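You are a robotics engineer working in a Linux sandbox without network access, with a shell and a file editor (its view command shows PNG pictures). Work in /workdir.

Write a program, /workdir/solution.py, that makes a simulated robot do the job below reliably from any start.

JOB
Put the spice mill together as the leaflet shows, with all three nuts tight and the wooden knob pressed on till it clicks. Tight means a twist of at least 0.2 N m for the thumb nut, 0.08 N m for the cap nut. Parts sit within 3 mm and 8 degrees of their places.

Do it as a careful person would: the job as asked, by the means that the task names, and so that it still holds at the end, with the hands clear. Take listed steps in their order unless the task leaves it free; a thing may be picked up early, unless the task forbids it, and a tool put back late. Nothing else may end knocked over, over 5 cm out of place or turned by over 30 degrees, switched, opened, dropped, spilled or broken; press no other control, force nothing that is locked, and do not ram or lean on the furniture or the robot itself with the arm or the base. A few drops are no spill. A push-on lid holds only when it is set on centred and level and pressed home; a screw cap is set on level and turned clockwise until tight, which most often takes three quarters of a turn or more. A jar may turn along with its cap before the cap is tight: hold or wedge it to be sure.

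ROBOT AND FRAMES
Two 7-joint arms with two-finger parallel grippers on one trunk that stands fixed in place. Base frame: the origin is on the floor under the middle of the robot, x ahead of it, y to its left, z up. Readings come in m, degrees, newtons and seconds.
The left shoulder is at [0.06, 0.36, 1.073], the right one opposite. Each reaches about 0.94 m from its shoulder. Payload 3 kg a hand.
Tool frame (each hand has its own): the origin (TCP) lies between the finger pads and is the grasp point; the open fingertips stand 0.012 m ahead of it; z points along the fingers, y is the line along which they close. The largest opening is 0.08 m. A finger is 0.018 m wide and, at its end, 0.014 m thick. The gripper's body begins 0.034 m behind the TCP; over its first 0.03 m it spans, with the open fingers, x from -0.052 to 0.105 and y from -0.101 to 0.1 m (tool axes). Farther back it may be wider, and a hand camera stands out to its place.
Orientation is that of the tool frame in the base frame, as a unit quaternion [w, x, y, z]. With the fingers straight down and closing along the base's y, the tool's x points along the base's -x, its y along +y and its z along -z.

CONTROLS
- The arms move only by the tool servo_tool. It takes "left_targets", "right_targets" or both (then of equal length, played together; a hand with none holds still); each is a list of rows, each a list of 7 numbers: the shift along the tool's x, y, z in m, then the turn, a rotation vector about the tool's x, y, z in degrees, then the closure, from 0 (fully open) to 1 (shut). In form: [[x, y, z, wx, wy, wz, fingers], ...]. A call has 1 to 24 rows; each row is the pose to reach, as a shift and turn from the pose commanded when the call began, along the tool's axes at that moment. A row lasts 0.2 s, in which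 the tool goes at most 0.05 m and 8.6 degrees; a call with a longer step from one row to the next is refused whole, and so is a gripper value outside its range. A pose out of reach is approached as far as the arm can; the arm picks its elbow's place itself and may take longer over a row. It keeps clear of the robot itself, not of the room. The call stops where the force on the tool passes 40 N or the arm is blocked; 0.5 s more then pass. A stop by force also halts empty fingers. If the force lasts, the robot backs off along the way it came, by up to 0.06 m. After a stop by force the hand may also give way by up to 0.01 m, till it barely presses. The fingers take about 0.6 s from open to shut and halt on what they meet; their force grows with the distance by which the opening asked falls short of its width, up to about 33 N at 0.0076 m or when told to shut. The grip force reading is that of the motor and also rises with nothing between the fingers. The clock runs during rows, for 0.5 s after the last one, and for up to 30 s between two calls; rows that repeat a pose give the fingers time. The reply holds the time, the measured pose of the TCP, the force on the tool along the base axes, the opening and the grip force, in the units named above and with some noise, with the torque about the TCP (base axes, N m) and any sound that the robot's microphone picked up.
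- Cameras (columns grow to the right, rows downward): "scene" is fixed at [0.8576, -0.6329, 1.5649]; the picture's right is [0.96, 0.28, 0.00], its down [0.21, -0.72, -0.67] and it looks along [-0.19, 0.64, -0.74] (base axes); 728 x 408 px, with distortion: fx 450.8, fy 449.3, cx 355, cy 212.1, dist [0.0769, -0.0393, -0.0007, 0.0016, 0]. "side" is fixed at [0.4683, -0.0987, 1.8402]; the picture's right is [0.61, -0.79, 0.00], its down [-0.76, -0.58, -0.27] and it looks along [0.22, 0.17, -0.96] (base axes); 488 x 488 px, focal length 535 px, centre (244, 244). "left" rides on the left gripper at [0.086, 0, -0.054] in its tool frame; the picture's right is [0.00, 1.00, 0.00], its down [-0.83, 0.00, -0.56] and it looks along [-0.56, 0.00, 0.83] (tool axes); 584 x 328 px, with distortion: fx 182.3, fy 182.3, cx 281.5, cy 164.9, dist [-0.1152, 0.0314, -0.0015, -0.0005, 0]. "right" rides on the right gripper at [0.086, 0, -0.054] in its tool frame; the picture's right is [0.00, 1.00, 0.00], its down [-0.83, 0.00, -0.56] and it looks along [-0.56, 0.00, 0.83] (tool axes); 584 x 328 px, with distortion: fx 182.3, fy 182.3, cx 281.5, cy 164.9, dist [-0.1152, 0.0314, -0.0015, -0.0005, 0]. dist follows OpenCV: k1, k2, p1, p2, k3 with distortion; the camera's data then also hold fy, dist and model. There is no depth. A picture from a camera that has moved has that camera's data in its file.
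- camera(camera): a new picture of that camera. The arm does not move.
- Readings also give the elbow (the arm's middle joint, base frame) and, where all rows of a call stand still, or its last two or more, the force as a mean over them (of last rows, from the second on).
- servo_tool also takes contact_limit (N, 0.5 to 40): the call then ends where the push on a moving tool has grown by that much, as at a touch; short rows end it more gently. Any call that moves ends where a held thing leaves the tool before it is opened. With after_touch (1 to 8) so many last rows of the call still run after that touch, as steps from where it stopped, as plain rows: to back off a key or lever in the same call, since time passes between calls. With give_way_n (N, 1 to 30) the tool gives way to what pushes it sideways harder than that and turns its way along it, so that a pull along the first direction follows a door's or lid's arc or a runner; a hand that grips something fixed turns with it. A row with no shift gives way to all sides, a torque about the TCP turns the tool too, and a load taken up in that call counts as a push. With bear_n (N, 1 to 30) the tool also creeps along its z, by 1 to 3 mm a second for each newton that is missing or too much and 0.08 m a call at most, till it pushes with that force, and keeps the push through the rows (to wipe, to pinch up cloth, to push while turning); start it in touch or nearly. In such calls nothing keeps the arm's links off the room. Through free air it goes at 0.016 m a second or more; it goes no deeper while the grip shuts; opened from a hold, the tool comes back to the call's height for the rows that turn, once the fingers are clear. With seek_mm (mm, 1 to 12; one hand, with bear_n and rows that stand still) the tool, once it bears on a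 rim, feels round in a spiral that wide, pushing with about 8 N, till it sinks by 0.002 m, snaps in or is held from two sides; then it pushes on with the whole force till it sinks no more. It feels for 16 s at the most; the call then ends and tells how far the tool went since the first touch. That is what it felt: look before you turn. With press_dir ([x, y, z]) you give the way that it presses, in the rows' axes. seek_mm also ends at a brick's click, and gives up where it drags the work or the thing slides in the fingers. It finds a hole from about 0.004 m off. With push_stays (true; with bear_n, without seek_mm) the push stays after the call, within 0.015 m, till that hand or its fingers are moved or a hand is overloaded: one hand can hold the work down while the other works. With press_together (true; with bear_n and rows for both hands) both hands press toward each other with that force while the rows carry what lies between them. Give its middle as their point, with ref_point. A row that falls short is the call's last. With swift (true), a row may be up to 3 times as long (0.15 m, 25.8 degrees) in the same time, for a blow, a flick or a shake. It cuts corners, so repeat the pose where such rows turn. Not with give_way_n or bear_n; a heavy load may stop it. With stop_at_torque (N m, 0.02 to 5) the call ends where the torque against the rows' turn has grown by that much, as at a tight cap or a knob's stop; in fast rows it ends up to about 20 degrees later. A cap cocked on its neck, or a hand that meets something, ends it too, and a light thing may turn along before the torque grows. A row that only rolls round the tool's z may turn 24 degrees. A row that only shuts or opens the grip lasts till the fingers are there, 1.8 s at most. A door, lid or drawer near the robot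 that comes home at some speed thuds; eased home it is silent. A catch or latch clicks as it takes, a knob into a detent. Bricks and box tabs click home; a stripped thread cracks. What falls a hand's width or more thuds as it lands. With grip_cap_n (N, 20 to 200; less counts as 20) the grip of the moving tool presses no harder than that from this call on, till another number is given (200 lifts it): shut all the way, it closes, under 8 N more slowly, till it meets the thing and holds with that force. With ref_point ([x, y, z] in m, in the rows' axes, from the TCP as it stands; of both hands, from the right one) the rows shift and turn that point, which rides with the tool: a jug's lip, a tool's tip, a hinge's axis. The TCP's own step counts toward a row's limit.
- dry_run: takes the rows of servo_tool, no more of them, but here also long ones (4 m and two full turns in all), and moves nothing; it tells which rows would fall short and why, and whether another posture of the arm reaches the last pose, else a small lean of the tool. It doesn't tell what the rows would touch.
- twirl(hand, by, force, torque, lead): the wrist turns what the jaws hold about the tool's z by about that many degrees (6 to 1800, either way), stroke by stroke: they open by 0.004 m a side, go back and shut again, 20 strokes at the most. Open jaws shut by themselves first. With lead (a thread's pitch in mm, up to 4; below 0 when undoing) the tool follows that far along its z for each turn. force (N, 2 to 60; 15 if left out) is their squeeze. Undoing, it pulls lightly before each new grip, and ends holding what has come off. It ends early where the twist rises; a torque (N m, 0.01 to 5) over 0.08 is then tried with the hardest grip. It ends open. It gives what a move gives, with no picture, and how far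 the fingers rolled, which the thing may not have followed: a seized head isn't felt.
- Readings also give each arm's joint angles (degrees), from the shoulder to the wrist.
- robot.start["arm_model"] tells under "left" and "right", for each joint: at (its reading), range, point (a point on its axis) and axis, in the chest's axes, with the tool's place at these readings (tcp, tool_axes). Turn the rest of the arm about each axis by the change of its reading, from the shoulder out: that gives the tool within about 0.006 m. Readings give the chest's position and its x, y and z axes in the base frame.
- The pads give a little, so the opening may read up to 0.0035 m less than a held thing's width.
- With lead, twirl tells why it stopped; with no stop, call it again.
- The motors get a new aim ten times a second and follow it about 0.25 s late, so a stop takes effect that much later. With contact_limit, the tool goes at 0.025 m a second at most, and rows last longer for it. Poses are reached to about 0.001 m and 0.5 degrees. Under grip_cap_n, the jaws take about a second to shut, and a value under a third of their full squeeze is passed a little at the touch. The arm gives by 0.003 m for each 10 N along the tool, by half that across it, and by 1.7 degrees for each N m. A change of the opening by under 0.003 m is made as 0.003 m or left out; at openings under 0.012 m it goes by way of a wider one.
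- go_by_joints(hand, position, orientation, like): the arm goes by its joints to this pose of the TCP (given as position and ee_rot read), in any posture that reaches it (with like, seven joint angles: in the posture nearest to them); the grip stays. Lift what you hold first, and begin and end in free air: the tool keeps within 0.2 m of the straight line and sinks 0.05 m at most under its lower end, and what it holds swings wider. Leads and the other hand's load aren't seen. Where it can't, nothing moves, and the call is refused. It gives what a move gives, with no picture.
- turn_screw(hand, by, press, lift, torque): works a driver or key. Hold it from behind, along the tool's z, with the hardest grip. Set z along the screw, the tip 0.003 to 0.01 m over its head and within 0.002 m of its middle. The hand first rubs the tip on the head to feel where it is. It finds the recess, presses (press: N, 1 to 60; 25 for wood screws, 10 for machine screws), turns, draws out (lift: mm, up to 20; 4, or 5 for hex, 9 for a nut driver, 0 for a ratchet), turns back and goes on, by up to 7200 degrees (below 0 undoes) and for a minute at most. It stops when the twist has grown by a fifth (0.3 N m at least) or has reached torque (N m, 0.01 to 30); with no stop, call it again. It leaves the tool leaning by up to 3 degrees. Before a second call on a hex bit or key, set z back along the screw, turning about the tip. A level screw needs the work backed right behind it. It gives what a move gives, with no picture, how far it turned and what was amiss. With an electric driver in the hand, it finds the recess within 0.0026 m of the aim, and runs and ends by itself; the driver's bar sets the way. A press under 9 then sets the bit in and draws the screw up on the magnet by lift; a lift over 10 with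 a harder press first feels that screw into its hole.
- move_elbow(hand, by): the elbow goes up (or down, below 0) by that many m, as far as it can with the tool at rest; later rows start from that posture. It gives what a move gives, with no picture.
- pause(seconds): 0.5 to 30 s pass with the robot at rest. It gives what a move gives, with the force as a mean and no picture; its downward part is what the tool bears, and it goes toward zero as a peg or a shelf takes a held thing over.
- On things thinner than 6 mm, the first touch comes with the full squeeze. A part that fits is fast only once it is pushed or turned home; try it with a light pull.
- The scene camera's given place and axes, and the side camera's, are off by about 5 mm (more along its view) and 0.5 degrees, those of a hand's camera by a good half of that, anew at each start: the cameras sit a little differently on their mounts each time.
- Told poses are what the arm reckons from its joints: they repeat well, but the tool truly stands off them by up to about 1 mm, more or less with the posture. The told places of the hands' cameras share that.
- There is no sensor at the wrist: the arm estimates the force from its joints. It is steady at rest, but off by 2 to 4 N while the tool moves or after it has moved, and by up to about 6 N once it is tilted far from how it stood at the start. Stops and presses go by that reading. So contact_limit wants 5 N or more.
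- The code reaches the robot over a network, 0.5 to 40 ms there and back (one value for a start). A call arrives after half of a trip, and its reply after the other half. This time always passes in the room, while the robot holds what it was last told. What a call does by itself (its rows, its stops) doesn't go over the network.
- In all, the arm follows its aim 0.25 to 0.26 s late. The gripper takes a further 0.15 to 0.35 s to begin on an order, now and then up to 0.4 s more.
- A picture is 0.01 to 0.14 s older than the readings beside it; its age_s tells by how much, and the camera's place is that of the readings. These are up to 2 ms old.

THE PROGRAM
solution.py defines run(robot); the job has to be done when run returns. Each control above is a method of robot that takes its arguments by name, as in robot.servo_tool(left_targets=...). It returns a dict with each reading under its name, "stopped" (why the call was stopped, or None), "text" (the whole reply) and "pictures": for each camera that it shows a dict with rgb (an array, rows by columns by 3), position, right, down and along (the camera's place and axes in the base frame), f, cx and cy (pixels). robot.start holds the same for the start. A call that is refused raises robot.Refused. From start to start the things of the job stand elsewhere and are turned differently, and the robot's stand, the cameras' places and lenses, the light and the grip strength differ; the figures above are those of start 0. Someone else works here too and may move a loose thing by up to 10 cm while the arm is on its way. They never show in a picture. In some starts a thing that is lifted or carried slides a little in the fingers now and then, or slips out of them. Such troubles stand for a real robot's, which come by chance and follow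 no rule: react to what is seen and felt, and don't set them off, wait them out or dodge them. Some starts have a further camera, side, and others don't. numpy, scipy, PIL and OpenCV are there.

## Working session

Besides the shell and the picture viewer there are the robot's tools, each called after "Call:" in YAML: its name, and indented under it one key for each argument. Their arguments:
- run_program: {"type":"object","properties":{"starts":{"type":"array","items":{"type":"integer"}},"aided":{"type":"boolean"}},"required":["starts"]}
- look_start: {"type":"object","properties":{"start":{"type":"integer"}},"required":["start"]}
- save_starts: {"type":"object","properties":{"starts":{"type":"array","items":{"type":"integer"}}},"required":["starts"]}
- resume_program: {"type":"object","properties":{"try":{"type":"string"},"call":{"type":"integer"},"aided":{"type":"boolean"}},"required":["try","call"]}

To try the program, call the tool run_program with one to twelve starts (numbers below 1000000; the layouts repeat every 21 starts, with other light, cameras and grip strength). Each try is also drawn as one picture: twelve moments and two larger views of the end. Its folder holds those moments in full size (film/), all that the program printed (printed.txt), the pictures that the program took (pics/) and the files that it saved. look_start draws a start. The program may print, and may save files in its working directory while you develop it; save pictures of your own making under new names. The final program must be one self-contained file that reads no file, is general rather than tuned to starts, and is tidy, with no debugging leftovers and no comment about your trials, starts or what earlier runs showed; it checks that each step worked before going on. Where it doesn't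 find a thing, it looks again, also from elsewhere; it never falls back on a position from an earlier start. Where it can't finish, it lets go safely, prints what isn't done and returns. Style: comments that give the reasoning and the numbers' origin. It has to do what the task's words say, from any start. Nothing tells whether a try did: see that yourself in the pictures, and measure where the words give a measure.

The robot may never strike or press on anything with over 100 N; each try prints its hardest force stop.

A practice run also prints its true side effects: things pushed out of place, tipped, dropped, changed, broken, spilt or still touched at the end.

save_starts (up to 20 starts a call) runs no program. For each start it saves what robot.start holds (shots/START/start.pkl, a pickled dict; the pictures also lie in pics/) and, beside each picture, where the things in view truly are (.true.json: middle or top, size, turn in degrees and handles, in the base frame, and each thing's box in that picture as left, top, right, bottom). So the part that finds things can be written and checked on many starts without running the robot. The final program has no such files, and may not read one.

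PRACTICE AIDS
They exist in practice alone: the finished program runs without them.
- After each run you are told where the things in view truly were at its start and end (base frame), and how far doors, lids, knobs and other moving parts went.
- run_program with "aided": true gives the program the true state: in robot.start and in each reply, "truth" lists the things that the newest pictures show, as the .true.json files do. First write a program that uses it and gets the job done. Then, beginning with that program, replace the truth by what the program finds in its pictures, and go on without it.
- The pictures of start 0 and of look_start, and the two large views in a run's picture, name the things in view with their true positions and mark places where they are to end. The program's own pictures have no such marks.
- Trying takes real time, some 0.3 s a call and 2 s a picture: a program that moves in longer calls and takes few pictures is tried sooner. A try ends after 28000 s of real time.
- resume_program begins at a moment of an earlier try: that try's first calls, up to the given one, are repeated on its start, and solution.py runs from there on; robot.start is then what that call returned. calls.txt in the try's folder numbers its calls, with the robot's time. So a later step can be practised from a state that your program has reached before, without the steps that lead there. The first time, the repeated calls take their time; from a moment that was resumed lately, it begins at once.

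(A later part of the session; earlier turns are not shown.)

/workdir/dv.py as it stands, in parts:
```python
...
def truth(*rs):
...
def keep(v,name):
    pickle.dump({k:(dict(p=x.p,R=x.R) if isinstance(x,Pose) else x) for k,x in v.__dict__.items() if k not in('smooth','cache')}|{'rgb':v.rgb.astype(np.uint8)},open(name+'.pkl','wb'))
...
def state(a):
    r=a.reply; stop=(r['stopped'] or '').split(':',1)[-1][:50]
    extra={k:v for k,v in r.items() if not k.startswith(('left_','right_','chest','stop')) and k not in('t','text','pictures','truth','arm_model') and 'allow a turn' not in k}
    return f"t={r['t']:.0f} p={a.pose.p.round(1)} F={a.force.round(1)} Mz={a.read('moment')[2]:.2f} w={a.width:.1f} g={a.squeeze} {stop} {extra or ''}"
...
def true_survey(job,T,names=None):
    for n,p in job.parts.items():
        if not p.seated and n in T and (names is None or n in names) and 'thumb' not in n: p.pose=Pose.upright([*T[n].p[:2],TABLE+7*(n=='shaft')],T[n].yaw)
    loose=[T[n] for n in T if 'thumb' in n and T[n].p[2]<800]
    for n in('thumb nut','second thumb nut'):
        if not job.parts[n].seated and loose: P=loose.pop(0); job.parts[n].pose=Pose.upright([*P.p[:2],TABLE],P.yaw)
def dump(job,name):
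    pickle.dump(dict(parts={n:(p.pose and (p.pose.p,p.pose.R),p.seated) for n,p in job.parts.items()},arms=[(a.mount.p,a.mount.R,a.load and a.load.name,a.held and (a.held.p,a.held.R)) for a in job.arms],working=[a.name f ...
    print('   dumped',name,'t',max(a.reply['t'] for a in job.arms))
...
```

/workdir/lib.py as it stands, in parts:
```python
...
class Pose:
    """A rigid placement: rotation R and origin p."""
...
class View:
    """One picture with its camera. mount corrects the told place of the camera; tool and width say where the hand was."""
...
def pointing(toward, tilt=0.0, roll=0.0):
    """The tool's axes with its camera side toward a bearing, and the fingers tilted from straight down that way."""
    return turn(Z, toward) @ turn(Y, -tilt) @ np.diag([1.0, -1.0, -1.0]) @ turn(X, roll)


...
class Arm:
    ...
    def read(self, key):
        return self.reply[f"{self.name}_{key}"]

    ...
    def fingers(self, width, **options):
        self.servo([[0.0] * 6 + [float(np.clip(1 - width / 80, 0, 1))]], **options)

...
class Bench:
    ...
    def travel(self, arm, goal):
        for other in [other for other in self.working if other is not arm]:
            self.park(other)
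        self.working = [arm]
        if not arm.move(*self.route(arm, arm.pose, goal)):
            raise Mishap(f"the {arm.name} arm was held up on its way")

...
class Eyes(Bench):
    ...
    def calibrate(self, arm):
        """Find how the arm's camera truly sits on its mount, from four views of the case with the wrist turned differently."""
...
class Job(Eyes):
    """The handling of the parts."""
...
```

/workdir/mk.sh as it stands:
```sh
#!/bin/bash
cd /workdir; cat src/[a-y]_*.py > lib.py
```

```bash
cd /workdir; cat dv.py y1.py; cat runs/023_start9/printed.txt | cut -c1-400 | tail -80
```

```text
# ---------- dev harness ----------
import json, pickle, time, traceback
NAMES={'mill case':('case',(0,0,0)),'spice drawer':('drawer',(0,-28,0)),'mill shaft':('shaft',(0,0,0)),'cone burr':('cone',(0,0,0)),'ring burr':('ring',(0,0,0)),
 'brass hopper':('hopper',(0,0,0)),'iron bridge':('bridge',(0,0,0)),'bronze bush':('bush',(0,0,0)),'spacer ring':('spacer',(0,0,0)),'crank arm':('crank',(-42,0,0)),
 'thumb nut':('thumb nut',(0,0,0)),'cap nut':('cap nut',(0,0,0)),'wooden knob':('knob',(0,0,0)),'shaft holder':('holder',(0,0,0)),'mill leaflet':('leaflet',(0,0,0))}
ORDER=['drawer','shaft','cone','ring','hopper','bridge','bush','thumb nut','second thumb nut','spacer','crank','cap nut','knob']
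def truth(*rs):
    T={}; seen=set()
    for r in rs:
      for t in r.get('truth') or []:
        k=(t['name'],tuple(t['centre']))
        if t['name'] in NAMES and k not in seen:
            seen.add(k); n,off=NAMES[t['name']]
            P=Pose.upright([t['centre'][0]*1000,t['centre'][1]*1000,t['foot_top_z'][0]*1000],t['yaw'])@Pose(off); P.tilt=t['tilt']; P.top=t['foot_top_z'][1]*1000; P.raw=t
            T['second '+n if n in T and n=='thumb nut' else n]=P
    return T
def show(P): return f"{P.p.round(1)} yaw {P.yaw:.1f} lean {P.lean:.1f}"
def keep(v,name):
    pickle.dump({k:(dict(p=x.p,R=x.R) if isinstance(x,Pose) else x) for k,x in v.__dict__.items() if k not in('smooth','cache')}|{'rgb':v.rgb.astype(np.uint8)},open(name+'.pkl','wb'))
def loadv(name):
    d=pickle.load(open(name if name.endswith('.pkl') else name+'.pkl','rb')); v=View.__new__(View)
    for k,x in d.items(): setattr(v,k,Pose(x['p'],x['R']) if isinstance(x,dict) else x)
    v.rgb=v.rgb.astype(np.float32); v.smooth=cv2.GaussianBlur(v.rgb,(0,0),0.6); return v
def overlay(v,items,name,s=3):
    im=cv2.resize(v.rgb.astype(np.uint8),None,fx=s,fy=s,interpolation=cv2.INTER_CUBIC)
    for sh,pose in items:
        t=Trace(v,sh,pose,3,[i for i in items if i[0] is not sh])
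        if len(t.points)==0: continue
        f,w=t.peaks(1.0)
        for (a,b),k in zip((t.pixels+0.5)*s-0.5,w*(abs(f)<1)): cv2.circle(im,(int(round(a)),int(round(b))),1,(0,255,0) if k>0.2 else (255,0,255),-1)
    cv2.imwrite(name+'.png',im[...,::-1])
def state(a):
    r=a.reply; stop=(r['stopped'] or '').split(':',1)[-1][:50]
    extra={k:v for k,v in r.items() if not k.startswith(('left_','right_','chest','stop')) and k not in('t','text','pictures','truth','arm_model') and 'allow a turn' not in k}
    return f"t={r['t']:.0f} p={a.pose.p.round(1)} F={a.force.round(1)} Mz={a.read('moment')[2]:.2f} w={a.width:.1f} g={a.squeeze} {stop} {extra or ''}"
COUNT=[0]
def note(self,what,*x):
    COUNT[0]+=1; n=COUNT[0]
    if what=='plan':
        p,q=x; print(f"plan {p.name} at {show(p.pose)}:",q and f"{q.arm.name} cost {q.cost:.1f} tilt {180-q.grip.lean:.0f} wind {q.arm.winding(p.pose@q.grip):.0f}->{q.arm.winding(q.goal@q.grip):.0f} goal {show(q.goal)} t={q.arm.reply['t']:.0f} J={np.round(q.arm.read('joint angles')).astype(int)}")
    elif what=='confirm':
        v,p,pose,q=x; print(f"  #{n} confirm {p.name} moved {(pose.p-p.pose.p)[:2].round(1)} {wrap(pose.yaw-p.pose.yaw):.1f} q {q:.2f}"); v.meta=(p.name,pose.p,pose.R); keep(v,f"v{n:03d}_confirm_{p.name}")
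    elif what=='sight':
        v,a,pose,q,case,cq=x; p0=a.pose@a.held; print(f"  #{n} sight {a.load.name} moved {(pose.p-p0.p).round(1)} {wrap(pose.yaw-p0.yaw):.1f} q {q:.2f} | case {(case.p-self.case.pose.p).round(1)} {wrap(case.yaw-self.case.pose.yaw):.1f} q {cq:.2f} w={a.width:.1f}")
        v.meta=(a.load.name,p0.p,p0.R,case.p,case.R); keep(v,f"v{n:03d}_sight_{a.load.name}")
    elif what=='mount':
        a,case,q=x; print('mount',a.name,a.mount.p.round(2),Rotation.from_matrix(a.mount.R).as_rotvec(degrees=True).round(2),show(case),round(q,2))
    else:
        print(' ',what,*[state(i) if isinstance(i,Arm) else i.name if isinstance(i,Part) else show(i) if isinstance(i,Pose) else np.round(i,2) if isinstance(i,(float,np.ndarray)) else i for i in x])
Bench.note=note
def alltruth(robot,*cams):
    rs=[]
    for c in cams or ('scene','side'):
        try: rs.append(robot.camera(camera=c))
        except robot.Refused: pass
    return truth(*rs)
def tell(job,*names,cams=()):
    T=alltruth(job.robot,*cams)
    for n in names:
        for m in T:
            if m.endswith(n.replace('second ','')):
                P=T[m]; C=T.get('case',job.case.pose); print('    truth',m,P.p.round(1),'tilt',P.tilt,'| in case',(C.inverse()@P).p.round(1),round(wrap(P.yaw-C.yaw)))
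    return T
def true_survey(job,T,names=None):
    for n,p in job.parts.items():
        if not p.seated and n in T and (names is None or n in names) and 'thumb' not in n: p.pose=Pose.upright([*T[n].p[:2],TABLE+7*(n=='shaft')],T[n].yaw)
    loose=[T[n] for n in T if 'thumb' in n and T[n].p[2]<800]
    for n in('thumb nut','second thumb nut'):
        if not job.parts[n].seated and loose: P=loose.pop(0); job.parts[n].pose=Pose.upright([*P.p[:2],TABLE],P.yaw)
def dump(job,name):
    pickle.dump(dict(parts={n:(p.pose and (p.pose.p,p.pose.R),p.seated) for n,p in job.parts.items()},arms=[(a.mount.p,a.mount.R,a.load and a.load.name,a.held and (a.held.p,a.held.R)) for a in job.arms],working=[a.name for a in job.working]),open(name+'.state','wb'))
    print('   dumped',name,'t',max(a.reply['t'] for a in job.arms))
def restore(job,d):
    for n,(P,s) in d['parts'].items():
        if n in job.parts: job.parts[n].pose=P and Pose(*P); job.parts[n].seated=s
    for a,(p,R,l,h) in zip(job.arms,d['arms']): a.mount=Pose(p,R); a.load=l and job.parts[l]; a.held=h and Pose(*h)
    job.working=[a for a in job.arms if a.name in d['working']]
def press(self,a,seat):
    for d in range(1,14,2):
        a.move((self.case.pose@seat@a.held.inverse()).shifted(Z*(8-d)),step=1); a.servo([[0]*6+[1]]*3); print('  press',d,state(a))
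        if a.reply['stopped']: break
    tell(self,'knob','crank','case')
Job.press=press
def run(robot):
    job=Job(robot); L,R=job.arms; T=truth(robot.start); true_survey(job,T)
    for a in (R,L):
        job.calibrate(a); T.update(alltruth(robot,a.name)); true_survey(job,T,[n for n in T if n!='case'])
    print([n for n,p in job.parts.items() if p.pose is None], T['leaflet'].raw if 'leaflet' in T else None)
    for n in ORDER:
        p=job.parts[n]
        if n=='thumb nut': job.draw_mill()
        for attempt in range(4):
            try: job.mount(p); tell(job,n); dump(job,n); break
            except Mishap as e:
                print('MISHAP',e,[state(a) for a in job.working]); a=job.working[0]
                if a.load and a.width>1.5: tell(job,n); return
                a.load=None; a.fingers(60); a.move(a.pose.shifted(Z*40)); T=tell(job,n); true_survey(job,T,[n])
                if T[n].tilt>10: return
        else: return
        if n=='second thumb nut':
            job.tighten(p,0.3); job.tighten(job.parts['thumb nut'],0.3)
        if n=='cap nut': job.tighten(p,0.15)
    truth crank [693.1 -94.6 740. ] tilt 0 | in case [148.8 -92.    0. ] -35
    truth case [755.  69. 740.] tilt 0 | in case [0. 0. 0.] 0
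  twirl t=857 p=[746.2 118.6 909.2] F=[-0.1  1.7  1.3] Mz=-0.10 w=40.8 g=0.0 the twist at the wrist rose to the torque asked fo {'fingers rolled': 434.0, 'strokes': 7} 
    truth thumb nut [745. 118. 890.] tilt 0 | in case [-50.   -0.5 150. ] -22
    truth second thumb nut [764.  20. 890.] tilt 0 | in case [ 49.8  -0.5 150. ] -5
    truth crank [693.1 -94.6 740. ] tilt 0 | in case [148.8 -92.    0. ] -35
    truth case [755.  69. 740.] tilt 0 | in case [0. 0. 0.] 0
  twirl t=886 p=[745.3 118.8 910.1] F=[-0.7  1.8  1.5] Mz=-0.03 w=40.8 g=0.0 the twist at the wrist rose to the torque asked fo {'fingers rolled': 297.0, 'strokes': 4} 
    truth thumb nut [745. 118. 890.] tilt 0 | in case [-50.   -0.5 150. ] -24
    truth second thumb nut [764.  20. 890.] tilt 0 | in case [ 49.8  -0.5 150. ] -5
    truth crank [693.1 -94.6 740. ] tilt 0 | in case [148.8 -92.    0. ] -35
    truth case [755.  69. 740.] tilt 0 | in case [0. 0. 0.] 0
plan spacer at [ 756. -172.  740.] yaw -95.0 lean 0.0: right cost 0.4 tilt 35 wind 5->41 goal [755.3  67.8 900. ] yaw -59.1 lean 0.0 t=367 J=[-13 -18   4 137   2  61  -9]
  #74 confirm spacer moved [ 0.6 -0.5] 0.0 q 0.91
  #75 confirm spacer moved [-0.4 -0.6] 0.0 q 0.91
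  #76 confirm spacer moved [ 0.  -0.2] 0.0 q 0.92
  #77 sight spacer moved [ 0.6 -0.7  0. ] 0.0 q 0.97 | case [ 0.1 -0.8  0. ] 0.6 q 1.00 w=26.8
  insert t=920 p=[754.6  67.7 916.6] F=[ 0.4  2.1 -0.8] Mz=-0.18 w=26.8 g=23.2  the force on the tool changed by as much as was a  spacer -0.3 [0. 0. 0.] 0
    truth spacer [755.  69. 900.] tilt 0 | in case [  0.   0. 160.] 20
   dumped spacer t 924.5
plan crank at [693.1 -94.6 740. ] yaw -114.0 lean 0.0: right cost 8.6 tilt 20 wind -134->-99 goal [755.4  67.  912. ] yaw -78.5 lean 0.0 t=924 J=[  -2   52   43   83  -48   25 -166]
  #80 confirm crank moved [-0.1 -1.6] 0.1 q 0.69
  #81 confirm crank moved [0.  0.2] 0.2 q 0.54
  #82 confirm crank moved [ 0.6 -0.5] 0.8 q 0.51
  #83 sight crank moved [-0.1  1.8  0. ] -1.8 q 0.31 | case [0.6 0.9 0. ] -0.0 q 0.93 w=22.6
  insert t=953 p=[756.   66.1 937. ] F=[ 0.7 -0.9 -1.6] Mz=-0.12 w=22.6 g=22.9  the force on the tool changed by as much as was a  crank 8.8 [0. 0. 0.] 0
  insert t=957 p=[756.4  66.4 937.2] F=[ 2.6  0.6 -0.3] Mz=0.11 w=22.6 g=23.2  the force on the tool changed by as much as was a  crank 9.0 [0. 0. 0.] 10
  insert t=962 p=[755.6  66.5 927.8] F=[-1.6  0.   0.1] Mz=-0.06 w=22.6 g=23.1   crank -0.4 [0. 0. 0.] -10
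    truth crank [755.8  66.8 900. ] tilt 8 | in case [  2.4   0.4 160. ] 3
   dumped crank t 965.6
plan cap nut at [ 878. -292.  740.] yaw -114.0 lean 0.0: right cost 0.2 tilt 35 wind -4->31 goal [756.   67.9 922. ] yaw -78.6 lean 0.0 t=966 J=[ 14  51  24  64  -6  53 -43]
  #88 confirm cap nut moved [ 0.8 -1.8] 0.0 q 0.76
  #89 confirm cap nut moved [-0.3  0.4] 0.0 q 0.75
  #90 confirm cap nut moved [0.2 1. ] 0.0 q 0.65
  #91 sight cap nut moved [ 0.2 -1.3  0. ] 0.0 q 0.80 | case [-0.6 -0.3  0. ] 0.1 q 1.00 w=25.9
  insert t=993 p=[755.1  68.7 947.6] F=[1.  1.2 0. ] Mz=0.06 w=25.9 g=22.8  the force on the tool changed by as much as was a  cap nut 6.5 [0. 0. 0.] 0
    truth cap nut [754.  69. 928.] tilt 0 | in case [ -0.2  -1.  188. ] 1
   dumped cap nut t 996.8
  case [-0.55  1.14  0.  ] -0.67 0.92
  #94 confirm cap nut moved [-0.3  1.1] 0.0 q 0.80
  twirl t=1063 p=[752.8  68.4 945.5] F=[-0.3  1.   1.9] Mz=-0.04 w=41.3 g=0.0  {'fingers rolled': 720.0, 'strokes': 6} 0]]
fingers rolled: 720.0
strokes: 6
    truth cap nut [752.  69. 927.] tilt 1 | in case [ -0.6  -2.9 187. ] 0
    truth crank [752.1  69.7 893. ] tilt 13 | in case [ -1.3  -2.7 153. ] -89
    truth case [755.  69. 740.] tilt 0 | in case [0. 0. 0.] 0
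  twirl t=1114 p=[753.8  69.1 944.8] F=[-1.4  0.6  2.4] Mz=0.02 w=41.3 g=0.1  {'fingers rolled': 720.0, 'strokes': 6} 
    truth cap nut [753.  69. 927.] tilt 1 | in case [ -0.4  -2.  187. ] -2
    truth crank [752.4  69.9 895. ] tilt 12 | in case [ -1.4  -2.4 155. ] -128
    truth case [755.  69. 740.] tilt 0 | in case [0. 0. 0.] 0
  twirl t=1166 p=[752.2  68.8 944. ] F=[0.5 1.4 1.1] Mz=-0.05 w=41.0 g=0.1  {'fingers rolled': 720.0, 'strokes': 6} 
    truth cap nut [753.  68. 926.] tilt 1 | in case [  0.6  -2.2 186. ] -8
    truth crank [753.9  67.4 899. ] tilt 9 | in case [  1.3  -1.3 159. ] 16
    truth case [755.  69. 740.] tilt 0 | in case [0. 0. 0.] 0
  twirl t=1218 p=[754.   68.5 943.2] F=[-0.2  2.2  1.4] Mz=-0.08 w=40.9 g=0.1  {'fingers rolled': 720.0, 'strokes': 6} 
    truth cap nut [755.  67. 926.] tilt 1 | in case [  2.   -0.4 186. ] -11
    truth crank [755.1  67.8 897. ] tilt 10 | in case [  1.2  -0.2 157. ] 82
    truth case [755.  69. 740.] tilt 0 | in case [0. 0. 0.] 0
  twirl t=1270 p=[753.   68.  942.8] F=[-1.   0.8  2.8] Mz=-0.06 w=41.0 g=0.0  {'fingers rolled': 720.0, 'strokes': 6} 
    truth cap nut [753.  69. 926.] tilt 1 | in case [ -0.4  -2.  186. ] -10
    truth crank [753.3  69.1 899. ] tilt 9 | in case [ -0.4  -1.7 159. ] 147
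    truth case [755.  69. 740.] tilt 0 | in case [0. 0. 0.] 0
plan knob at [ 578. -151.  740.] yaw -100.0 lean 0.0: left cost 0.1 tilt 35 wind -30->-19 goal [770.7 -14.8 922. ] yaw -89.2 lean 0.0 t=1273 J=[ 15  45  12  64  -7  74 -48]
  #101 confirm knob moved [ 0.6 -0.4] 0.0 q 0.70
  #102 confirm knob moved [0.3 0.3] 0.0 q 0.67
  #103 confirm knob moved [0.2 0. ] 0.0 q 0.66
  #104 sight knob moved [-0.5  0.4  0. ] 0.0 q 0.74 | case [-0.3  1.1  0. ] 0.2 q 0.95 w=24.8
  insert t=1299 p=[771.4 -14.3 952. ] F=[0.  1.4 2.5] Mz=-0.16 w=24.8 g=22.9   knob -2.9 [0. 0. 0.] 0
  press 1 t=1303 p=[772.  -14.  961.8] F=[-1.1 -0.7  1.4] Mz=-0.14 w=24.8 g=23.4  
  press 3 t=1305 p=[771.7 -14.2 960.6] F=[-0.3  0.7  2.8] Mz=-0.19 w=24.8 g=22.9  
  press 5 t=1307 p=[771.9 -14.2 957.5] F=[0.8 0.8 1.2] Mz=-0.20 w=24.8 g=22.9  
  press 7 t=1309 p=[771.9 -14.1 956.4] F=[0.2 1.1 3. ] Mz=-0.18 w=24.8 g=23.4  
  press 9 t=1312 p=[771.8 -14.2 953.5] F=[-0.3  0.7  3. ] Mz=-0.13 w=24.8 g=23.0  
  press 11 t=1314 p=[771.4 -14.4 952.1] F=[-1.4  1.2  1.1] Mz=-0.12 w=24.8 g=22.9  
  press 13 t=1316 p=[771.6 -14.1 949.9] F=[-0.6  0.8  3.3] Mz=-0.15 w=24.8 g=23.1  
    truth knob [771. -14. 917.] tilt 0 | in case [ 8.45e+01 -1.00e-01  1.77e+02] -10
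    truth crank [753.3  69.1 899. ] tilt 9 | in case [ -0.4  -1.7 159. ] 147
    truth case [755.  69. 740.] tilt 0 | in case [0. 0. 0.] 0
    truth knob [ 749. -199.  732.] tilt 79 | in case [261.9 -57.   -8. ] -92
   dumped knob t 1319.6
```

```bash
cd /workdir; ls runs/023_start9 | grep -v '^v[0-9]'; grep -n "plan\|ELBOW\|   ->\|MISHAP\|drawn" runs/023_start4/printed.txt | cut -c1-260; echo; grep -n "plan\|ELBOW\|   ->\|MISHAP\|drawn" runs/023_start13/printed.txt | cut -c1-260 | head -40; grep -n -A3 "twirl" runs/023_start9/printed.txt | cut -c1-250 | head -50
```

```text
bridge.state
bush.state
calls.txt
cap nut.state
cone.state
crank.state
drawer.state
film
film.png
hopper.state
knob.state
pics
printed.txt
ring.state
second thumb nut.state
shaft.state
solution.py
spacer.state
thumb nut.state
4:plan crank at [653.    3.2 740. ] yaw -79.0 lean 0.0: left cost 0.2 tilt 35 wind -19->-39 goal [636.4 -99.3 740. ] yaw -99.0 lean 0.0 t=36 J=[  22   34   -7  106  -63  -10 -120]
8:plan drawer at [597.3 246.9 740. ] yaw -98.0 lean 0.0: left cost 4.5 tilt 35 wind -8->13 goal [715.7  32.2 754. ] yaw -76.5 lean 0.0 t=58 J=[  30   54   12   86  -55    8 -132]
18:plan shaft at [783. 222. 747.] yaw -73.0 lean 0.0: left cost 0.1 tilt 35 wind -3->-7 goal [780.8  47.7 800.5] yaw -76.6 lean 0.0 t=94 J=[  80   70  -50  104   36    4 -139]
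26:plan cone at [743. 308. 740.] yaw -103.0 lean 0.0: left cost 3.2 tilt 42 wind 37->4 goal [779.7  47.  824. ] yaw -136.3 lean 0.0 t=123 J=[  47   41  -26   95   11   14 -164]
30:MISHAP the left arm was held up on its way ["t=139 p=[737.  305.2 986. ] F=[0.4 0.  0.4] Mz=0.00 w=0.0 g=32.7  the held thing left the tool; the commanded pose  {'heard': 'thud'}"]
32:plan cone at [742. 307. 740.] yaw -105.0 lean 0.0: left cost 3.2 tilt 42 wind 35->4 goal [779.7  47.  824. ] yaw -136.3 lean 0.0 t=142 J=[  72   39  -70  117   11   19 -135]
40:plan ring at [636. 344. 740.] yaw -124.0 lean 0.0: left cost 4.7 tilt 50 wind 86->14 goal [779.2  47.2 824. ] yaw 163.6 lean 0.0 t=174 J=[  58   51  -38   97   12    6 -147]
48:plan hopper at [904. 304. 740.] yaw -94.0 lean 0.0: left cost 0.3 tilt 43 wind -4->-16 goal [779.4  47.3 837. ] yaw -106.5 lean 0.0 t=210 J=[  70   62  -53   96   10    8 -127]
52:MISHAP the left arm was held up on its way ['t=227 p=[898.8 266.7 890.3] F=[0.1 0.2 0.3] Mz=0.15 w=0.0 g=32.7  the held thing left the tool; the commanded pose  ']
54:plan hopper at [887. 238. 740.] yaw -100.0 lean 0.0: left cost 1.2 tilt 43 wind -0->44 goal [779.4  47.3 837. ] yaw -56.5 lean 0.0 t=229 J=[  30   55  -31   77   -2   16 -170]
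62:plan bridge at [ 837. -152.  740.] yaw -76.0 lean 0.0: None
63:plan bush at [ 756. -101.  740.] yaw -107.0 lean 0.0: right cost 0.6 tilt 35 wind 13->53 goal [650. -20. 740.] yaw -67.0 lean 0.0 t=22 J=[ -45  -22   34  137   14   62 -199]
67:plan thumb nut at [ 777. -223.  740.] yaw -108.0 lean 0.0: right cost 0.1 tilt 35 wind 2->2 goal [ 710. -220.  740.] yaw -108.0 lean 0.0 t=287 J=[ -13   52   36  108  -69    3 -159]
71:plan spacer at [ 761. -155.  740.] yaw -105.0 lean 0.0: right cost 0.6 tilt 35 wind 5->-35 goal [ 630. -280.  740.] yaw -145.0 lean 0.0 t=309 J=[  14   41  -10  103 -104   -3  -69]
78:plan bridge at [ 809.1 -159.2  740. ] yaw -76.1 lean 0.0: right cost 17.5 tilt 40 wind -256->-257 goal [779.1  47.7 880. ] yaw -76.5 lean 0.0 t=341 J=[  -5   61   25   77  -46   25 -152]
82:MISHAP the right arm was held up on its way ['t=363 p=[ 809.  -159.   857.4] F=[0.4 1.3 0.6] Mz=0.04 w=0.0 g=31.4  the held thing left the tool; the commanded pose  ']
84:plan bridge at [ 813. -157.  740.] yaw -69.0 lean 0.0: None
85:plan bridge at [ 813. -157.  740.] yaw -69.0 lean 0.0: right cost 2.0 tilt 10 wind -69->11 goal [ 790. -140.  740.] yaw 11.0 lean 0.0 t=365 J=[ 4 60  5 55 36 75 70]
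89:plan bridge at [ 790.3 -139.6  740. ] yaw 10.7 lean 0.0: right cost 10.6 tilt 40 wind 11->-257 goal [779.1  47.7 880. ] yaw 103.5 lean 0.0 t=395 J=[  -6   53   29   87  -38   38 -152]
100:plan bush at [650.5 -20.8 740. ] yaw -67.1 lean 0.0: right cost 3.0 tilt 35 wind 23->13 goal [780.9  46.2 880. ] yaw -76.9 lean 0.0 t=450 J=[18 63  3 44 39 72 84]
112:  drawn t=513 p=[774.8  45.9 909. ] F=[11.   3.9 -2.7] Mz=-0.12 w=22.9 g=41.7  the force on the tool changed by as much as was a  [-25.24  10.97   0.  ] [-6.9 -0.3  2.6]
114:plan thumb nut at [ 710. -220.  740.] yaw -108.0 lean 0.0: right cost 0.9 tilt 35 wind 2->13 goal [769.7  95.1 890. ] yaw -96.9 lean 0.0 t=516 J=[  16   45   17   81  -48   27 -129]
118:ELBOW [  36.   40.  -28.   76. -164.  -33.    5.] [0.2921, -0.237, 1.2679] [ -50.52286497 -263.00016324    1.7       ]
119:   -> [  36.   40.  -28.   76. -164.  -33.    5.] [0.2921, -0.238, 1.2681]
120:ELBOW [  37.   40.  -28.   76. -164.  -32.    5.] [0.2898, -0.236, 1.2691] [ -50.42286497 -258.10016324    2.4       ]
121:   -> [  37.   40.  -28.   76. -164.  -32.    5.] [0.2898, -0.236, 1.2691]
122:MISHAP the right arm was held up on its way ["t=540 p=[ 720.2 -156.5  981.5] F=[ 1.4 -0.6 -0.7] Mz=-0.08 w=25.4 g=41.9  {'right hand out of reach, approached as far as the arm can': 'row 1 (row 1: joint 5, 6 at its end (1 is at the shoulder); short by 0.01

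4:plan drawer at [595.6 247.2 740. ] yaw -78.0 lean 0.0: left cost 3.6 tilt 35 wind 12->-27 goal [733.1  89.2 754. ] yaw -116.9 lean 0.0 t=34 J=[  18   34   -4  104  -70   -8 -114]
14:plan shaft at [834. 250. 747.] yaw -109.0 lean 0.0: left cost 0.1 tilt 35 wind 1->-7 goal [792.6  58.8 800.5] yaw -117.0 lean 0.0 t=71 J=[  33   52  -20  110  -32  -32 -146]
22:plan cone at [815. 323. 740.] yaw -103.0 lean 0.0: left cost 8.5 tilt 42 wind 52->-22 goal [791.7  58.9 824. ] yaw -177.0 lean 0.0 t=100 J=[  12   40   11   90  -41   21 -133]
30:plan ring at [669. 393. 740.] yaw -118.0 lean 0.0: left cost 5.2 tilt 42 wind 32->-27 goal [791.6  59.3 824. ] yaw -176.9 lean 0.0 t=133 J=[  10   46    9   93  -50    1 -138]
38:plan hopper at [777. 404. 740.] yaw -88.0 lean 0.0: left cost 0.7 tilt 43 wind 2->3 goal [791.5  59.  837. ] yaw -87.0 lean 0.0 t=168 J=[   9   45   11   95  -37   -1 -156]
46:plan bridge at [ 855. -119.  740.] yaw -75.0 lean 0.0: None
47:plan bush at [749. -92. 740.] yaw -60.0 lean 0.0: right cost 0.1 tilt 35 wind 10->10 goal [ 690. -100.  740.] yaw -60.0 lean 0.0 t=21 J=[ -43  -22   32  137   13   62 -198]
51:plan spacer at [ 795. -157.  740.] yaw -93.0 lean 0.0: right cost 0.5 tilt 35 wind 7->-13 goal [ 630. -160.  740.] yaw -113.0 lean 0.0 t=229 J=[ 20  41  -4 104 -88   2 -86]
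58:plan bridge at [ 805.4 -133.8  740. ] yaw -74.1 lean 0.0: right cost 6.0 tilt 10 wind -74->63 goal [791.3  58.6 880. ] yaw 63.0 lean 0.0 t=261 J=[  -2   60   18   80  -55   11 -141]
66:plan bush at [ 690.8 -100.3  740. ] yaw -59.9 lean 0.0: right cost 3.9 tilt 35 wind 10->-7 goal [791.6  59.7 880. ] yaw -76.8 lean 0.0 t=292 J=[  11   64   37   48  -29   67 -206]
75:  drawn t=330 p=[789.   58.4 906.1] F=[ 9.1  0.9 -1.9] Mz=-0.31 w=22.7 g=39.1   [-5.76  2.37  0.  ] [-1.9 -0.1  0.1]
77:plan thumb nut at [ 762. -226.  740.] yaw -96.0 lean 0.0: None
78:plan thumb nut at [ 762. -226.  740.] yaw -96.0 lean 0.0: right cost 0.7 tilt 35 wind 44->4 goal [ 770. -160.  740.] yaw -136.0 lean 0.0 t=334 J=[  -6   64   54   70  -36   36 -204]
82:plan thumb nut at [ 770.2 -160.5  740. ] yaw -135.7 lean 0.0: None
83:plan thumb nut at [ 770.2 -160.5  740. ] yaw -135.7 lean 0.0: right cost 0.0 tilt 35 wind 4->4 goal [ 770. -160.  740.] yaw -135.7 lean 0.0 t=360 J=[  23   49  -13  101  -32   -4 -134]
87:plan thumb nut at [ 770.1 -160.3  740. ] yaw -135.7 lean 0.0: None
88:plan thumb nut at [ 770.1 -160.3  740. ] yaw -135.7 lean 0.0: right cost 0.0 tilt 35 wind 4->4 goal [ 770. -160.  740.] yaw -135.7 lean 0.0 t=379 J=[  23   48  -12  101  -34   -3 -132]
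92:plan thumb nut at [ 770.3 -159.3  740. ] yaw -135.6 lean 0.0: None
93:plan thumb nut at [ 770.3 -159.3  740. ] yaw -135.6 lean 0.0: right cost 0.0 tilt 35 wind 4->4 goal [ 770. -160.  740.] yaw -135.6 lean 0.0 t=399 J=[  24   48  -13  101  -32   -3 -134]
97:plan thumb nut at [ 770.1 -160.2  740. ] yaw -135.6 lean 0.0: None
98:plan thumb nut at [ 770.1 -160.2  740. ] yaw -135.6 lean 0.0: right cost 0.0 tilt 35 wind 4->4 goal [ 770. -160.  740.] yaw -135.6 lean 0.0 t=419 J=[  22   48  -12  101  -35   -3 -132]
102:plan thumb nut at [ 770.4 -159.1  740. ] yaw -135.6 lean 0.0: None
103:plan thumb nut at [ 770.4 -159.1  740. ] yaw -135.6 lean 0.0: right cost 0.0 tilt 35 wind 4->4 goal [ 770. -160.  740.] yaw -135.6 lean 0.0 t=439 J=[  23   48  -12  101  -32   -3 -134]
107:plan thumb nut at [ 770.  -160.3  740. ] yaw -135.6 lean 0.0: None
108:plan thumb nut at [ 770.  -160.3  740. ] yaw -135.6 lean 0.0: right cost 0.0 tilt 35 wind 4->4 goal [ 770. -160.  740.] yaw -135.6 lean 0.0 t=459 J=[  22   48  -12  100  -35   -3 -132]
112:plan thumb nut at [ 769.8 -160.8  740. ] yaw -135.5 lean 0.0: None
113:plan thumb nut at [ 769.8 -160.8  740. ] yaw -135.5 lean 0.0: right cost 0.0 tilt 35 wind 5->5 goal [ 770. -160.  740.] yaw -135.5 lean 0.0 t=478 J=[  24   48  -13  101  -32   -3 -134]
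117:MISHAP the thumb nut could not be taken ['t=497 p=[ 770.5 -160.8  807.8] F=[-1.7  0.8  0. ] Mz=-0.28 w=31.4 g=0.2  ']
120:plan thumb nut at [ 771. -160.  740.] yaw -132.0 lean 0.0: None
121:plan thumb nut at [ 771. -160.  740.] yaw -132.0 lean 0.0: right cost 0.1 tilt 35 wind 8->8 goal [ 770. -160.  740.] yaw -132.0 lean 0.0 t=499 J=[  21   43   -9  103  -35    1 -134]
125:plan thumb nut at [ 769.9 -160.4  740. ] yaw -131.7 lean 0.0: None
126:plan thumb nut at [ 769.9 -160.4  740. ] yaw -131.7 lean 0.0: right cost 0.1 tilt 35 wind 8->8 goal [ 770. -160.  740.] yaw -131.7 lean 0.0 t=519 J=[  19   48   -8  101  -34   -4 -138]
130:plan thumb nut at [ 770.4 -160.3  740. ] yaw -131.9 lean 0.0: None
131:plan thumb nut at [ 770.4 -160.3  740. ] yaw -131.9 lean 0.0: right cost 0.1 tilt 35 wind 8->8 goal [ 770. -160.  740.] yaw -131.9 lean 0.0 t=539 J=[  20   48   -9  100  -36   -4 -136]
135:plan thumb nut at [ 769.9 -160.3  740. ] yaw -131.8 lean 0.0: None
136:plan thumb nut at [ 769.9 -160.3  740. ] yaw -131.8 lean 0.0: right cost 0.1 tilt 35 wind 8->8 goal [ 770. -160.  740.] yaw -131.8 lean 0.0 t=559 J=[  19   48   -9  101  -34   -4 -138]
140:plan thumb nut at [ 770.1 -160.   740. ] yaw -131.8 lean 0.0: None
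141:plan thumb nut at [ 770.1 -160.   740. ] yaw -131.8 lean 0.0: right cost 0.1 tilt 35 wind 8->8 goal [ 770. -160.  740.] yaw -131.8 lean 0.0 t=579 J=[  20   48   -9  100  -36   -4 -135]
145:plan thumb nut at [ 770.  -159.8  740. ] yaw -131.8 lean 0.0: None
146:plan thumb nut at [ 770.  -159.8  740. ] yaw -131.8 lean 0.0: right cost 0.1 tilt 35 wind 8->8 goal [ 770. -160.  740.] yaw -131.8 lean 0.0 t=596 J=[  20   48   -9  101  -34   -4 -138]
82:  twirl t=428 p=[765.6  19.9 910.3] F=[-0.3  1.   1.1] Mz=-0.11 w=40.8 g=0.1  {'fingers rolled': 720.0, 'strokes': 6} 0]]
83-fingers rolled: 720.0
84-strokes: 6
85-    truth thumb nut [745. 118. 896.] tilt 0 | in case [-50.   -0.5 156. ] 1
--
89:  twirl t=479 p=[765.5  20.1 908.4] F=[-0.9  1.1 -0.1] Mz=-0.04 w=40.8 g=0.0  {'fingers rolled': 720.0, 'strokes': 6} 
90-    truth thumb nut [745. 118. 896.] tilt 0 | in case [-50.   -0.5 156. ] 1
91-    truth second thumb nut [765.  20. 892.] tilt 0 | in case [ 50.    0.5 152. ] 17
92-    truth crank [693.1 -94.6 740. ] tilt 0 | in case [148.8 -92.    0. ] -35
--
94:  twirl t=531 p=[765.6  20.3 906.7] F=[0.2 0.7 0.7] Mz=-0.08 w=40.8 g=0.0  {'fingers rolled': 720.0, 'strokes': 6} 
95-    truth thumb nut [745. 118. 896.] tilt 0 | in case [-50.   -0.5 156. ] 1
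96-    truth second thumb nut [765.  20. 890.] tilt 0 | in case [ 50.    0.5 150. ] 17
97-    truth crank [693.1 -94.6 740. ] tilt 0 | in case [148.8 -92.    0. ] -35
--
99:  twirl t=596 p=[763.5  20.  907.3] F=[-0.2  0.2  1.2] Mz=-0.05 w=40.8 g=0.1  {'fingers rolled': 525.0, 'strokes': 8} 
100-    truth thumb nut [745. 118. 896.] tilt 0 | in case [-50.   -0.5 156. ] 1
101-    truth second thumb nut [765.  20. 890.] tilt 0 | in case [ 50.    0.5 150. ] -3
102-    truth crank [693.1 -94.6 740. ] tilt 0 | in case [148.8 -92.    0. ] -35
--
104:  twirl t=638 p=[764.6  19.6 908.5] F=[0.4 0.9 0.7] Mz=-0.08 w=40.9 g=0.2 the twist at the wrist rose to the torque asked fo {'fingers rolled': 483.0, 'strokes': 5} 
105-    truth thumb nut [746. 118. 896.] tilt 0 | in case [-49.8   0.5 156. ] 1
106-    truth second thumb nut [764.  20. 890.] tilt 0 | in case [ 49.8  -0.5 150. ] -5
107-    truth crank [693.1 -94.6 740. ] tilt 0 | in case [148.8 -92.    0. ] -35
--
111:  twirl t=701 p=[745.6 117.7 912.2] F=[-0.3  0.8  1.4] Mz=-0.12 w=40.8 g=0.2  {'fingers rolled': 720.0, 'strokes': 6} 0]]
112-fingers rolled: 720.0
113-strokes: 6
114-    truth thumb nut [745. 118. 894.] tilt 0 | in case [-50.   -0.5 154. ] -3
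--
118:  twirl t=752 p=[745.5 117.9 910.6] F=[ 0.1  1.8 -0.6] Mz=0.00 w=40.8 g=0.1  {'fingers rolled': 720.0, 'strokes': 6} 
119-    truth thumb nut [745. 118. 892.] tilt 0 | in case [-50.   -0.5 152. ] -6
120-    truth second thumb nut [764.  20. 890.] tilt 0 | in case [ 49.8  -0.5 150. ] -5
121-    truth crank [693.1 -94.6 740. ] tilt 0 | in case [148.8 -92.    0. ] -35
--
123:  twirl t=803 p=[745.5 118.1 908.4] F=[0.3 1.  1.6] Mz=-0.18 w=40.8 g=0.1  {'fingers rolled': 720.0, 'strokes': 6} 
124-    truth thumb nut [745. 118. 890.] tilt 0 | in case [-50.   -0.5 150. ] -6
125-    truth second thumb nut [764.  20. 890.] tilt 0 | in case [ 49.8  -0.5 150. ] -5
126-    truth crank [693.1 -94.6 740. ] tilt 0 | in case [148.8 -92.    0. ] -35
--
128:  twirl t=857 p=[746.2 118.6 909.2] F=[-0.1  1.7  1.3] Mz=-0.10 w=40.8 g=0.0 the twist at the wrist rose to the torque asked fo {'fingers rolled': 434.0, 'strokes': 7} 
129-    truth thumb nut [745. 118. 890.] tilt 0 | in case [-50.   -0.5 150. ] -22
130-    truth second thumb nut [764.  20. 890.] tilt 0 | in case [ 49.8  -0.5 150. ] -5
131-    truth crank [693.1 -94.6 740. ] tilt 0 | in case [148.8 -92.    0. ] -35
--
133:  twirl t=886 p=[745.3 118.8 910.1] F=[-0.7  1.8  1.5] Mz=-0.03 w=40.8 g=0.0 the twist at the wrist rose to the torque asked fo {'fingers rolled': 297.0, 'strokes': 4} 
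134-    truth thumb nut [745. 118. 890.] tilt 0 | in case [-50.   -0.5 150. ] -24
135-    truth second thumb nut [764.  20. 890.] tilt 0 | in case [ 49.8  -0.5 150. ] -5
136-    truth crank [693.1 -94.6 740. ] tilt 0 | in case [148.8 -92.    0. ] -35
--
```

```bash
cd /workdir; python3 -c "
import pickle,numpy as np
d=pickle.load(open('shots/0/start.pkl','rb'))
import json
print(d.keys())
for k,v in d['arm_model'].items():
    print(k)
    if isinstance(v,dict):
        for kk,vv in v.items(): print('  ',kk,vv)
    else: print(v)
"; tail -30 runs/023_start9/calls.txt | cut -c1-200
```

```text
dict_keys(['stopped', 'text', 't', 'left_position', 'left_ee_rot', 'left_wrist_force', 'left_moment', 'left_gripper_width', 'left_grasp_force', 'left_joint angles', 'left_elbow', 'right_position', 'right_ee_rot', 'right_wrist_force', 'right_moment', 'right_gripper_width', 'right_grasp_force', 'right_joint angles', 'right_elbow', 'chest position', 'chest axes', 'pictures', 'arm_model'])
left
   at [6.15, 7.16, 4.1, 110.17, -0.56, 62.67, 10.49]
   range [[-164.0, 164.0], [-99.0, 99.0], [-164.0, 164.0], [6.0, 174.0], [-164.0, 164.0], [-33.0, 179.0], [-209.0, 119.0]]
   point [[0.06, 0.36, 0.0], [0.06, 0.36, 0.0], [0.0992, 0.3558, 0.3135], [0.1797, 0.3412, 0.3033], [0.5526, 0.273, 0.2003], [0.5526, 0.273, 0.2003], [0.6391, 0.257, 0.0934]]
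   axis [[0.0, 0.0, -1.0], [0.1071, 0.9942, 0.0], [-0.124, 0.0134, -0.9922], [0.1774, 0.9841, -0.0089], [-0.8737, 0.1617, 0.4589], [0.1819, 0.9833, -0.0002], [-0.0001, 0.0002, 1.0]]
   slides [False, False, False, False, False, False, False]
   tcp [0.6391, 0.257, -0.0066]
   tool_axes [[-1.0, -0.0001, -0.0001], [-0.0001, 1.0, -0.0002], [0.0001, -0.0002, -1.0]]
right
   at [14.84, -15.8, 8.12, 132.87, 2.4, 62.72, 21.59]
   range [[-164.0, 164.0], [-99.0, 99.0], [-164.0, 164.0], [6.0, 174.0], [-164.0, 164.0], [-33.0, 179.0], [-209.0, 119.0]]
   point [[0.06, -0.36, 0.0], [0.06, -0.36, 0.0], [-0.0232, -0.382, 0.3041], [0.0498, -0.3507, 0.3263], [0.4013, -0.2082, 0.2241], [0.4013, -0.2082, 0.2241], [0.4833, -0.176, 0.1172]]
   axis [[0.0, 0.0, 1.0], [-0.2561, 0.9667, 0.0], [-0.2632, -0.0697, 0.9622], [-0.3848, 0.9222, -0.0385], [0.8274, 0.3262, -0.4571], [-0.3674, 0.9301, -0.0012], [0.0018, -0.0006, -1.0]]
   slides [False, False, False, False, False, False, False]
   tcp [0.4835, -0.176, 0.0172]
   tool_axes [[-1.0, 0.0006, -0.0018], [0.0006, 1.0, -0.0006], [0.0018, -0.0006, -1.0]]
455 1287.1 s servo_tool
456 1288.7 s servo_tool
457 1290.2 s servo_tool
458 1292.5 s servo_tool
459 1295.1 s servo_tool
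460 1295.8 s servo_tool
461 1295.8 s camera
462 1297.0 s servo_tool
463 1297.7 s servo_tool
464 1299.4 s servo_tool
465 1301.9 s servo_tool
466 1303.0 s servo_tool
467 1304.0 s servo_tool
468 1305.1 s servo_tool
469 1306.2 s servo_tool
470 1307.3 s servo_tool
471 1308.2 s servo_tool
472 1309.4 s servo_tool
473 1310.5 s servo_tool
474 1311.6 s servo_tool
475 1312.5 s servo_tool
476 1313.7 s servo_tool
477 1314.8 s servo_tool
478 1315.9 s servo_tool
479 1315.9 s camera
480 1315.9 s camera
481 1317.1 s servo_tool
482 1319.6 s servo_tool
483 1319.6 s camera
484 1319.6 s camera
```

```bash
cd /workdir; ls shots/0 shots/0/pics; cat mont.py; python3 mont.py tmp/m.png 3 0.9 $(for s in 0 1 2 3 5 6 7 8 10; do ls shots/$s/pics/*scene.png; done)
```

```text
shots/0:
pics
start.pkl

shots/0/pics:
000_left.json
000_left.png
000_left.true.json
000_right.json
000_right.png
000_right.true.json
000_scene.json
000_scene.png
000_scene.true.json
000_side.json
000_side.png
000_side.true.json
import sys
from PIL import Image, ImageDraw
out=sys.argv[1]; cols=int(sys.argv[2]); sc=float(sys.argv[3]); fs=sys.argv[4:]
ims=[Image.open(f).convert('RGB') for f in fs]
w=int(max(i.width for i in ims)*sc);h=int(max(i.height for i in ims)*sc)
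W=Image.new('RGB',(w*cols,h*((len(ims)+cols-1)//cols)))
for i,m in enumerate(ims):
    m=m.resize((int(m.width*sc),int(m.height*sc)),Image.LANCZOS); ImageDraw.Draw(m).text((3,3),fs[i].split('/')[-1],fill=(255,0,255))
    W.paste(m,((i%cols)*w,(i//cols)*h))
W.save(out)
```

View /workdir/tmp/m.png

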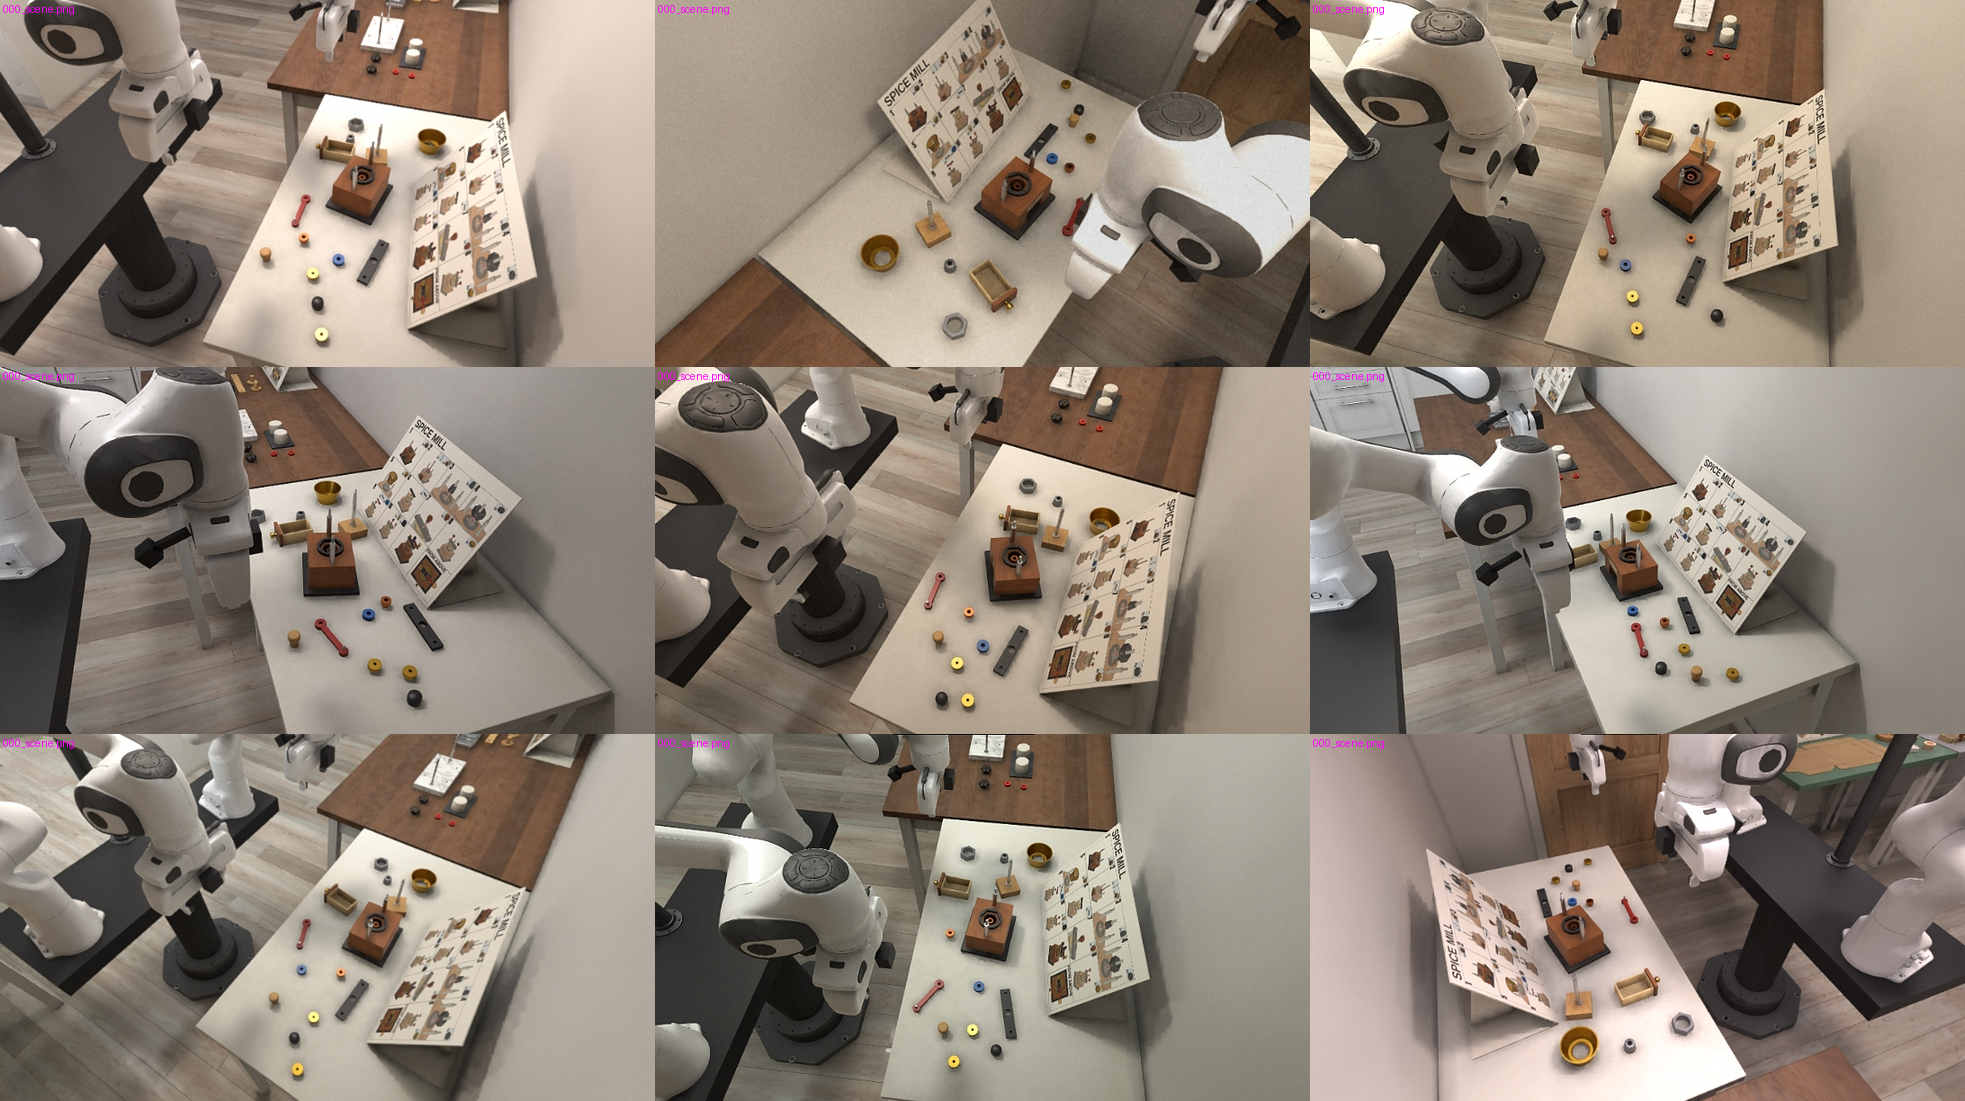

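```bash
cd /workdir; cat > y2.py <<'EOF'
def run(robot):
    job=Job(robot); L,R=job.arms; T=truth(robot.start); true_survey(job,T)
    k=0; views=[]
    for a,ys in ((R,(-300,-160,-20)),(L,(400,260,120))):
        a.fingers(80)
        for y in ys:
            job.travel(a,Pose([738,y,960],pointing(0,20)))
            r=robot.camera(camera=a.name); T.update({n:P for n,P in truth(r).items() if 'thumb' not in n or ('second thumb nut' not in T)})
            views.append((a,View(r['pictures'][a.name],None,a.pose,a.width))); print(state(a),a.read('joint angles'))
        true_survey(job,T)
        for v in job.calibrate(a): keep(v,f'cal{k}'); k+=1
    for i,(a,v) in enumerate(views):
        v.camera=v.told@a.mount; keep(v,f'sv{i}')
    pickle.dump({n:(P.p,P.R,P.raw) for n,P in T.items()},open('truth.pkl','wb'))
    print(sorted(T))
EOF
./mk.sh; cat lib.py dv.py y2.py > solution.py
```

```text
(no output)
```

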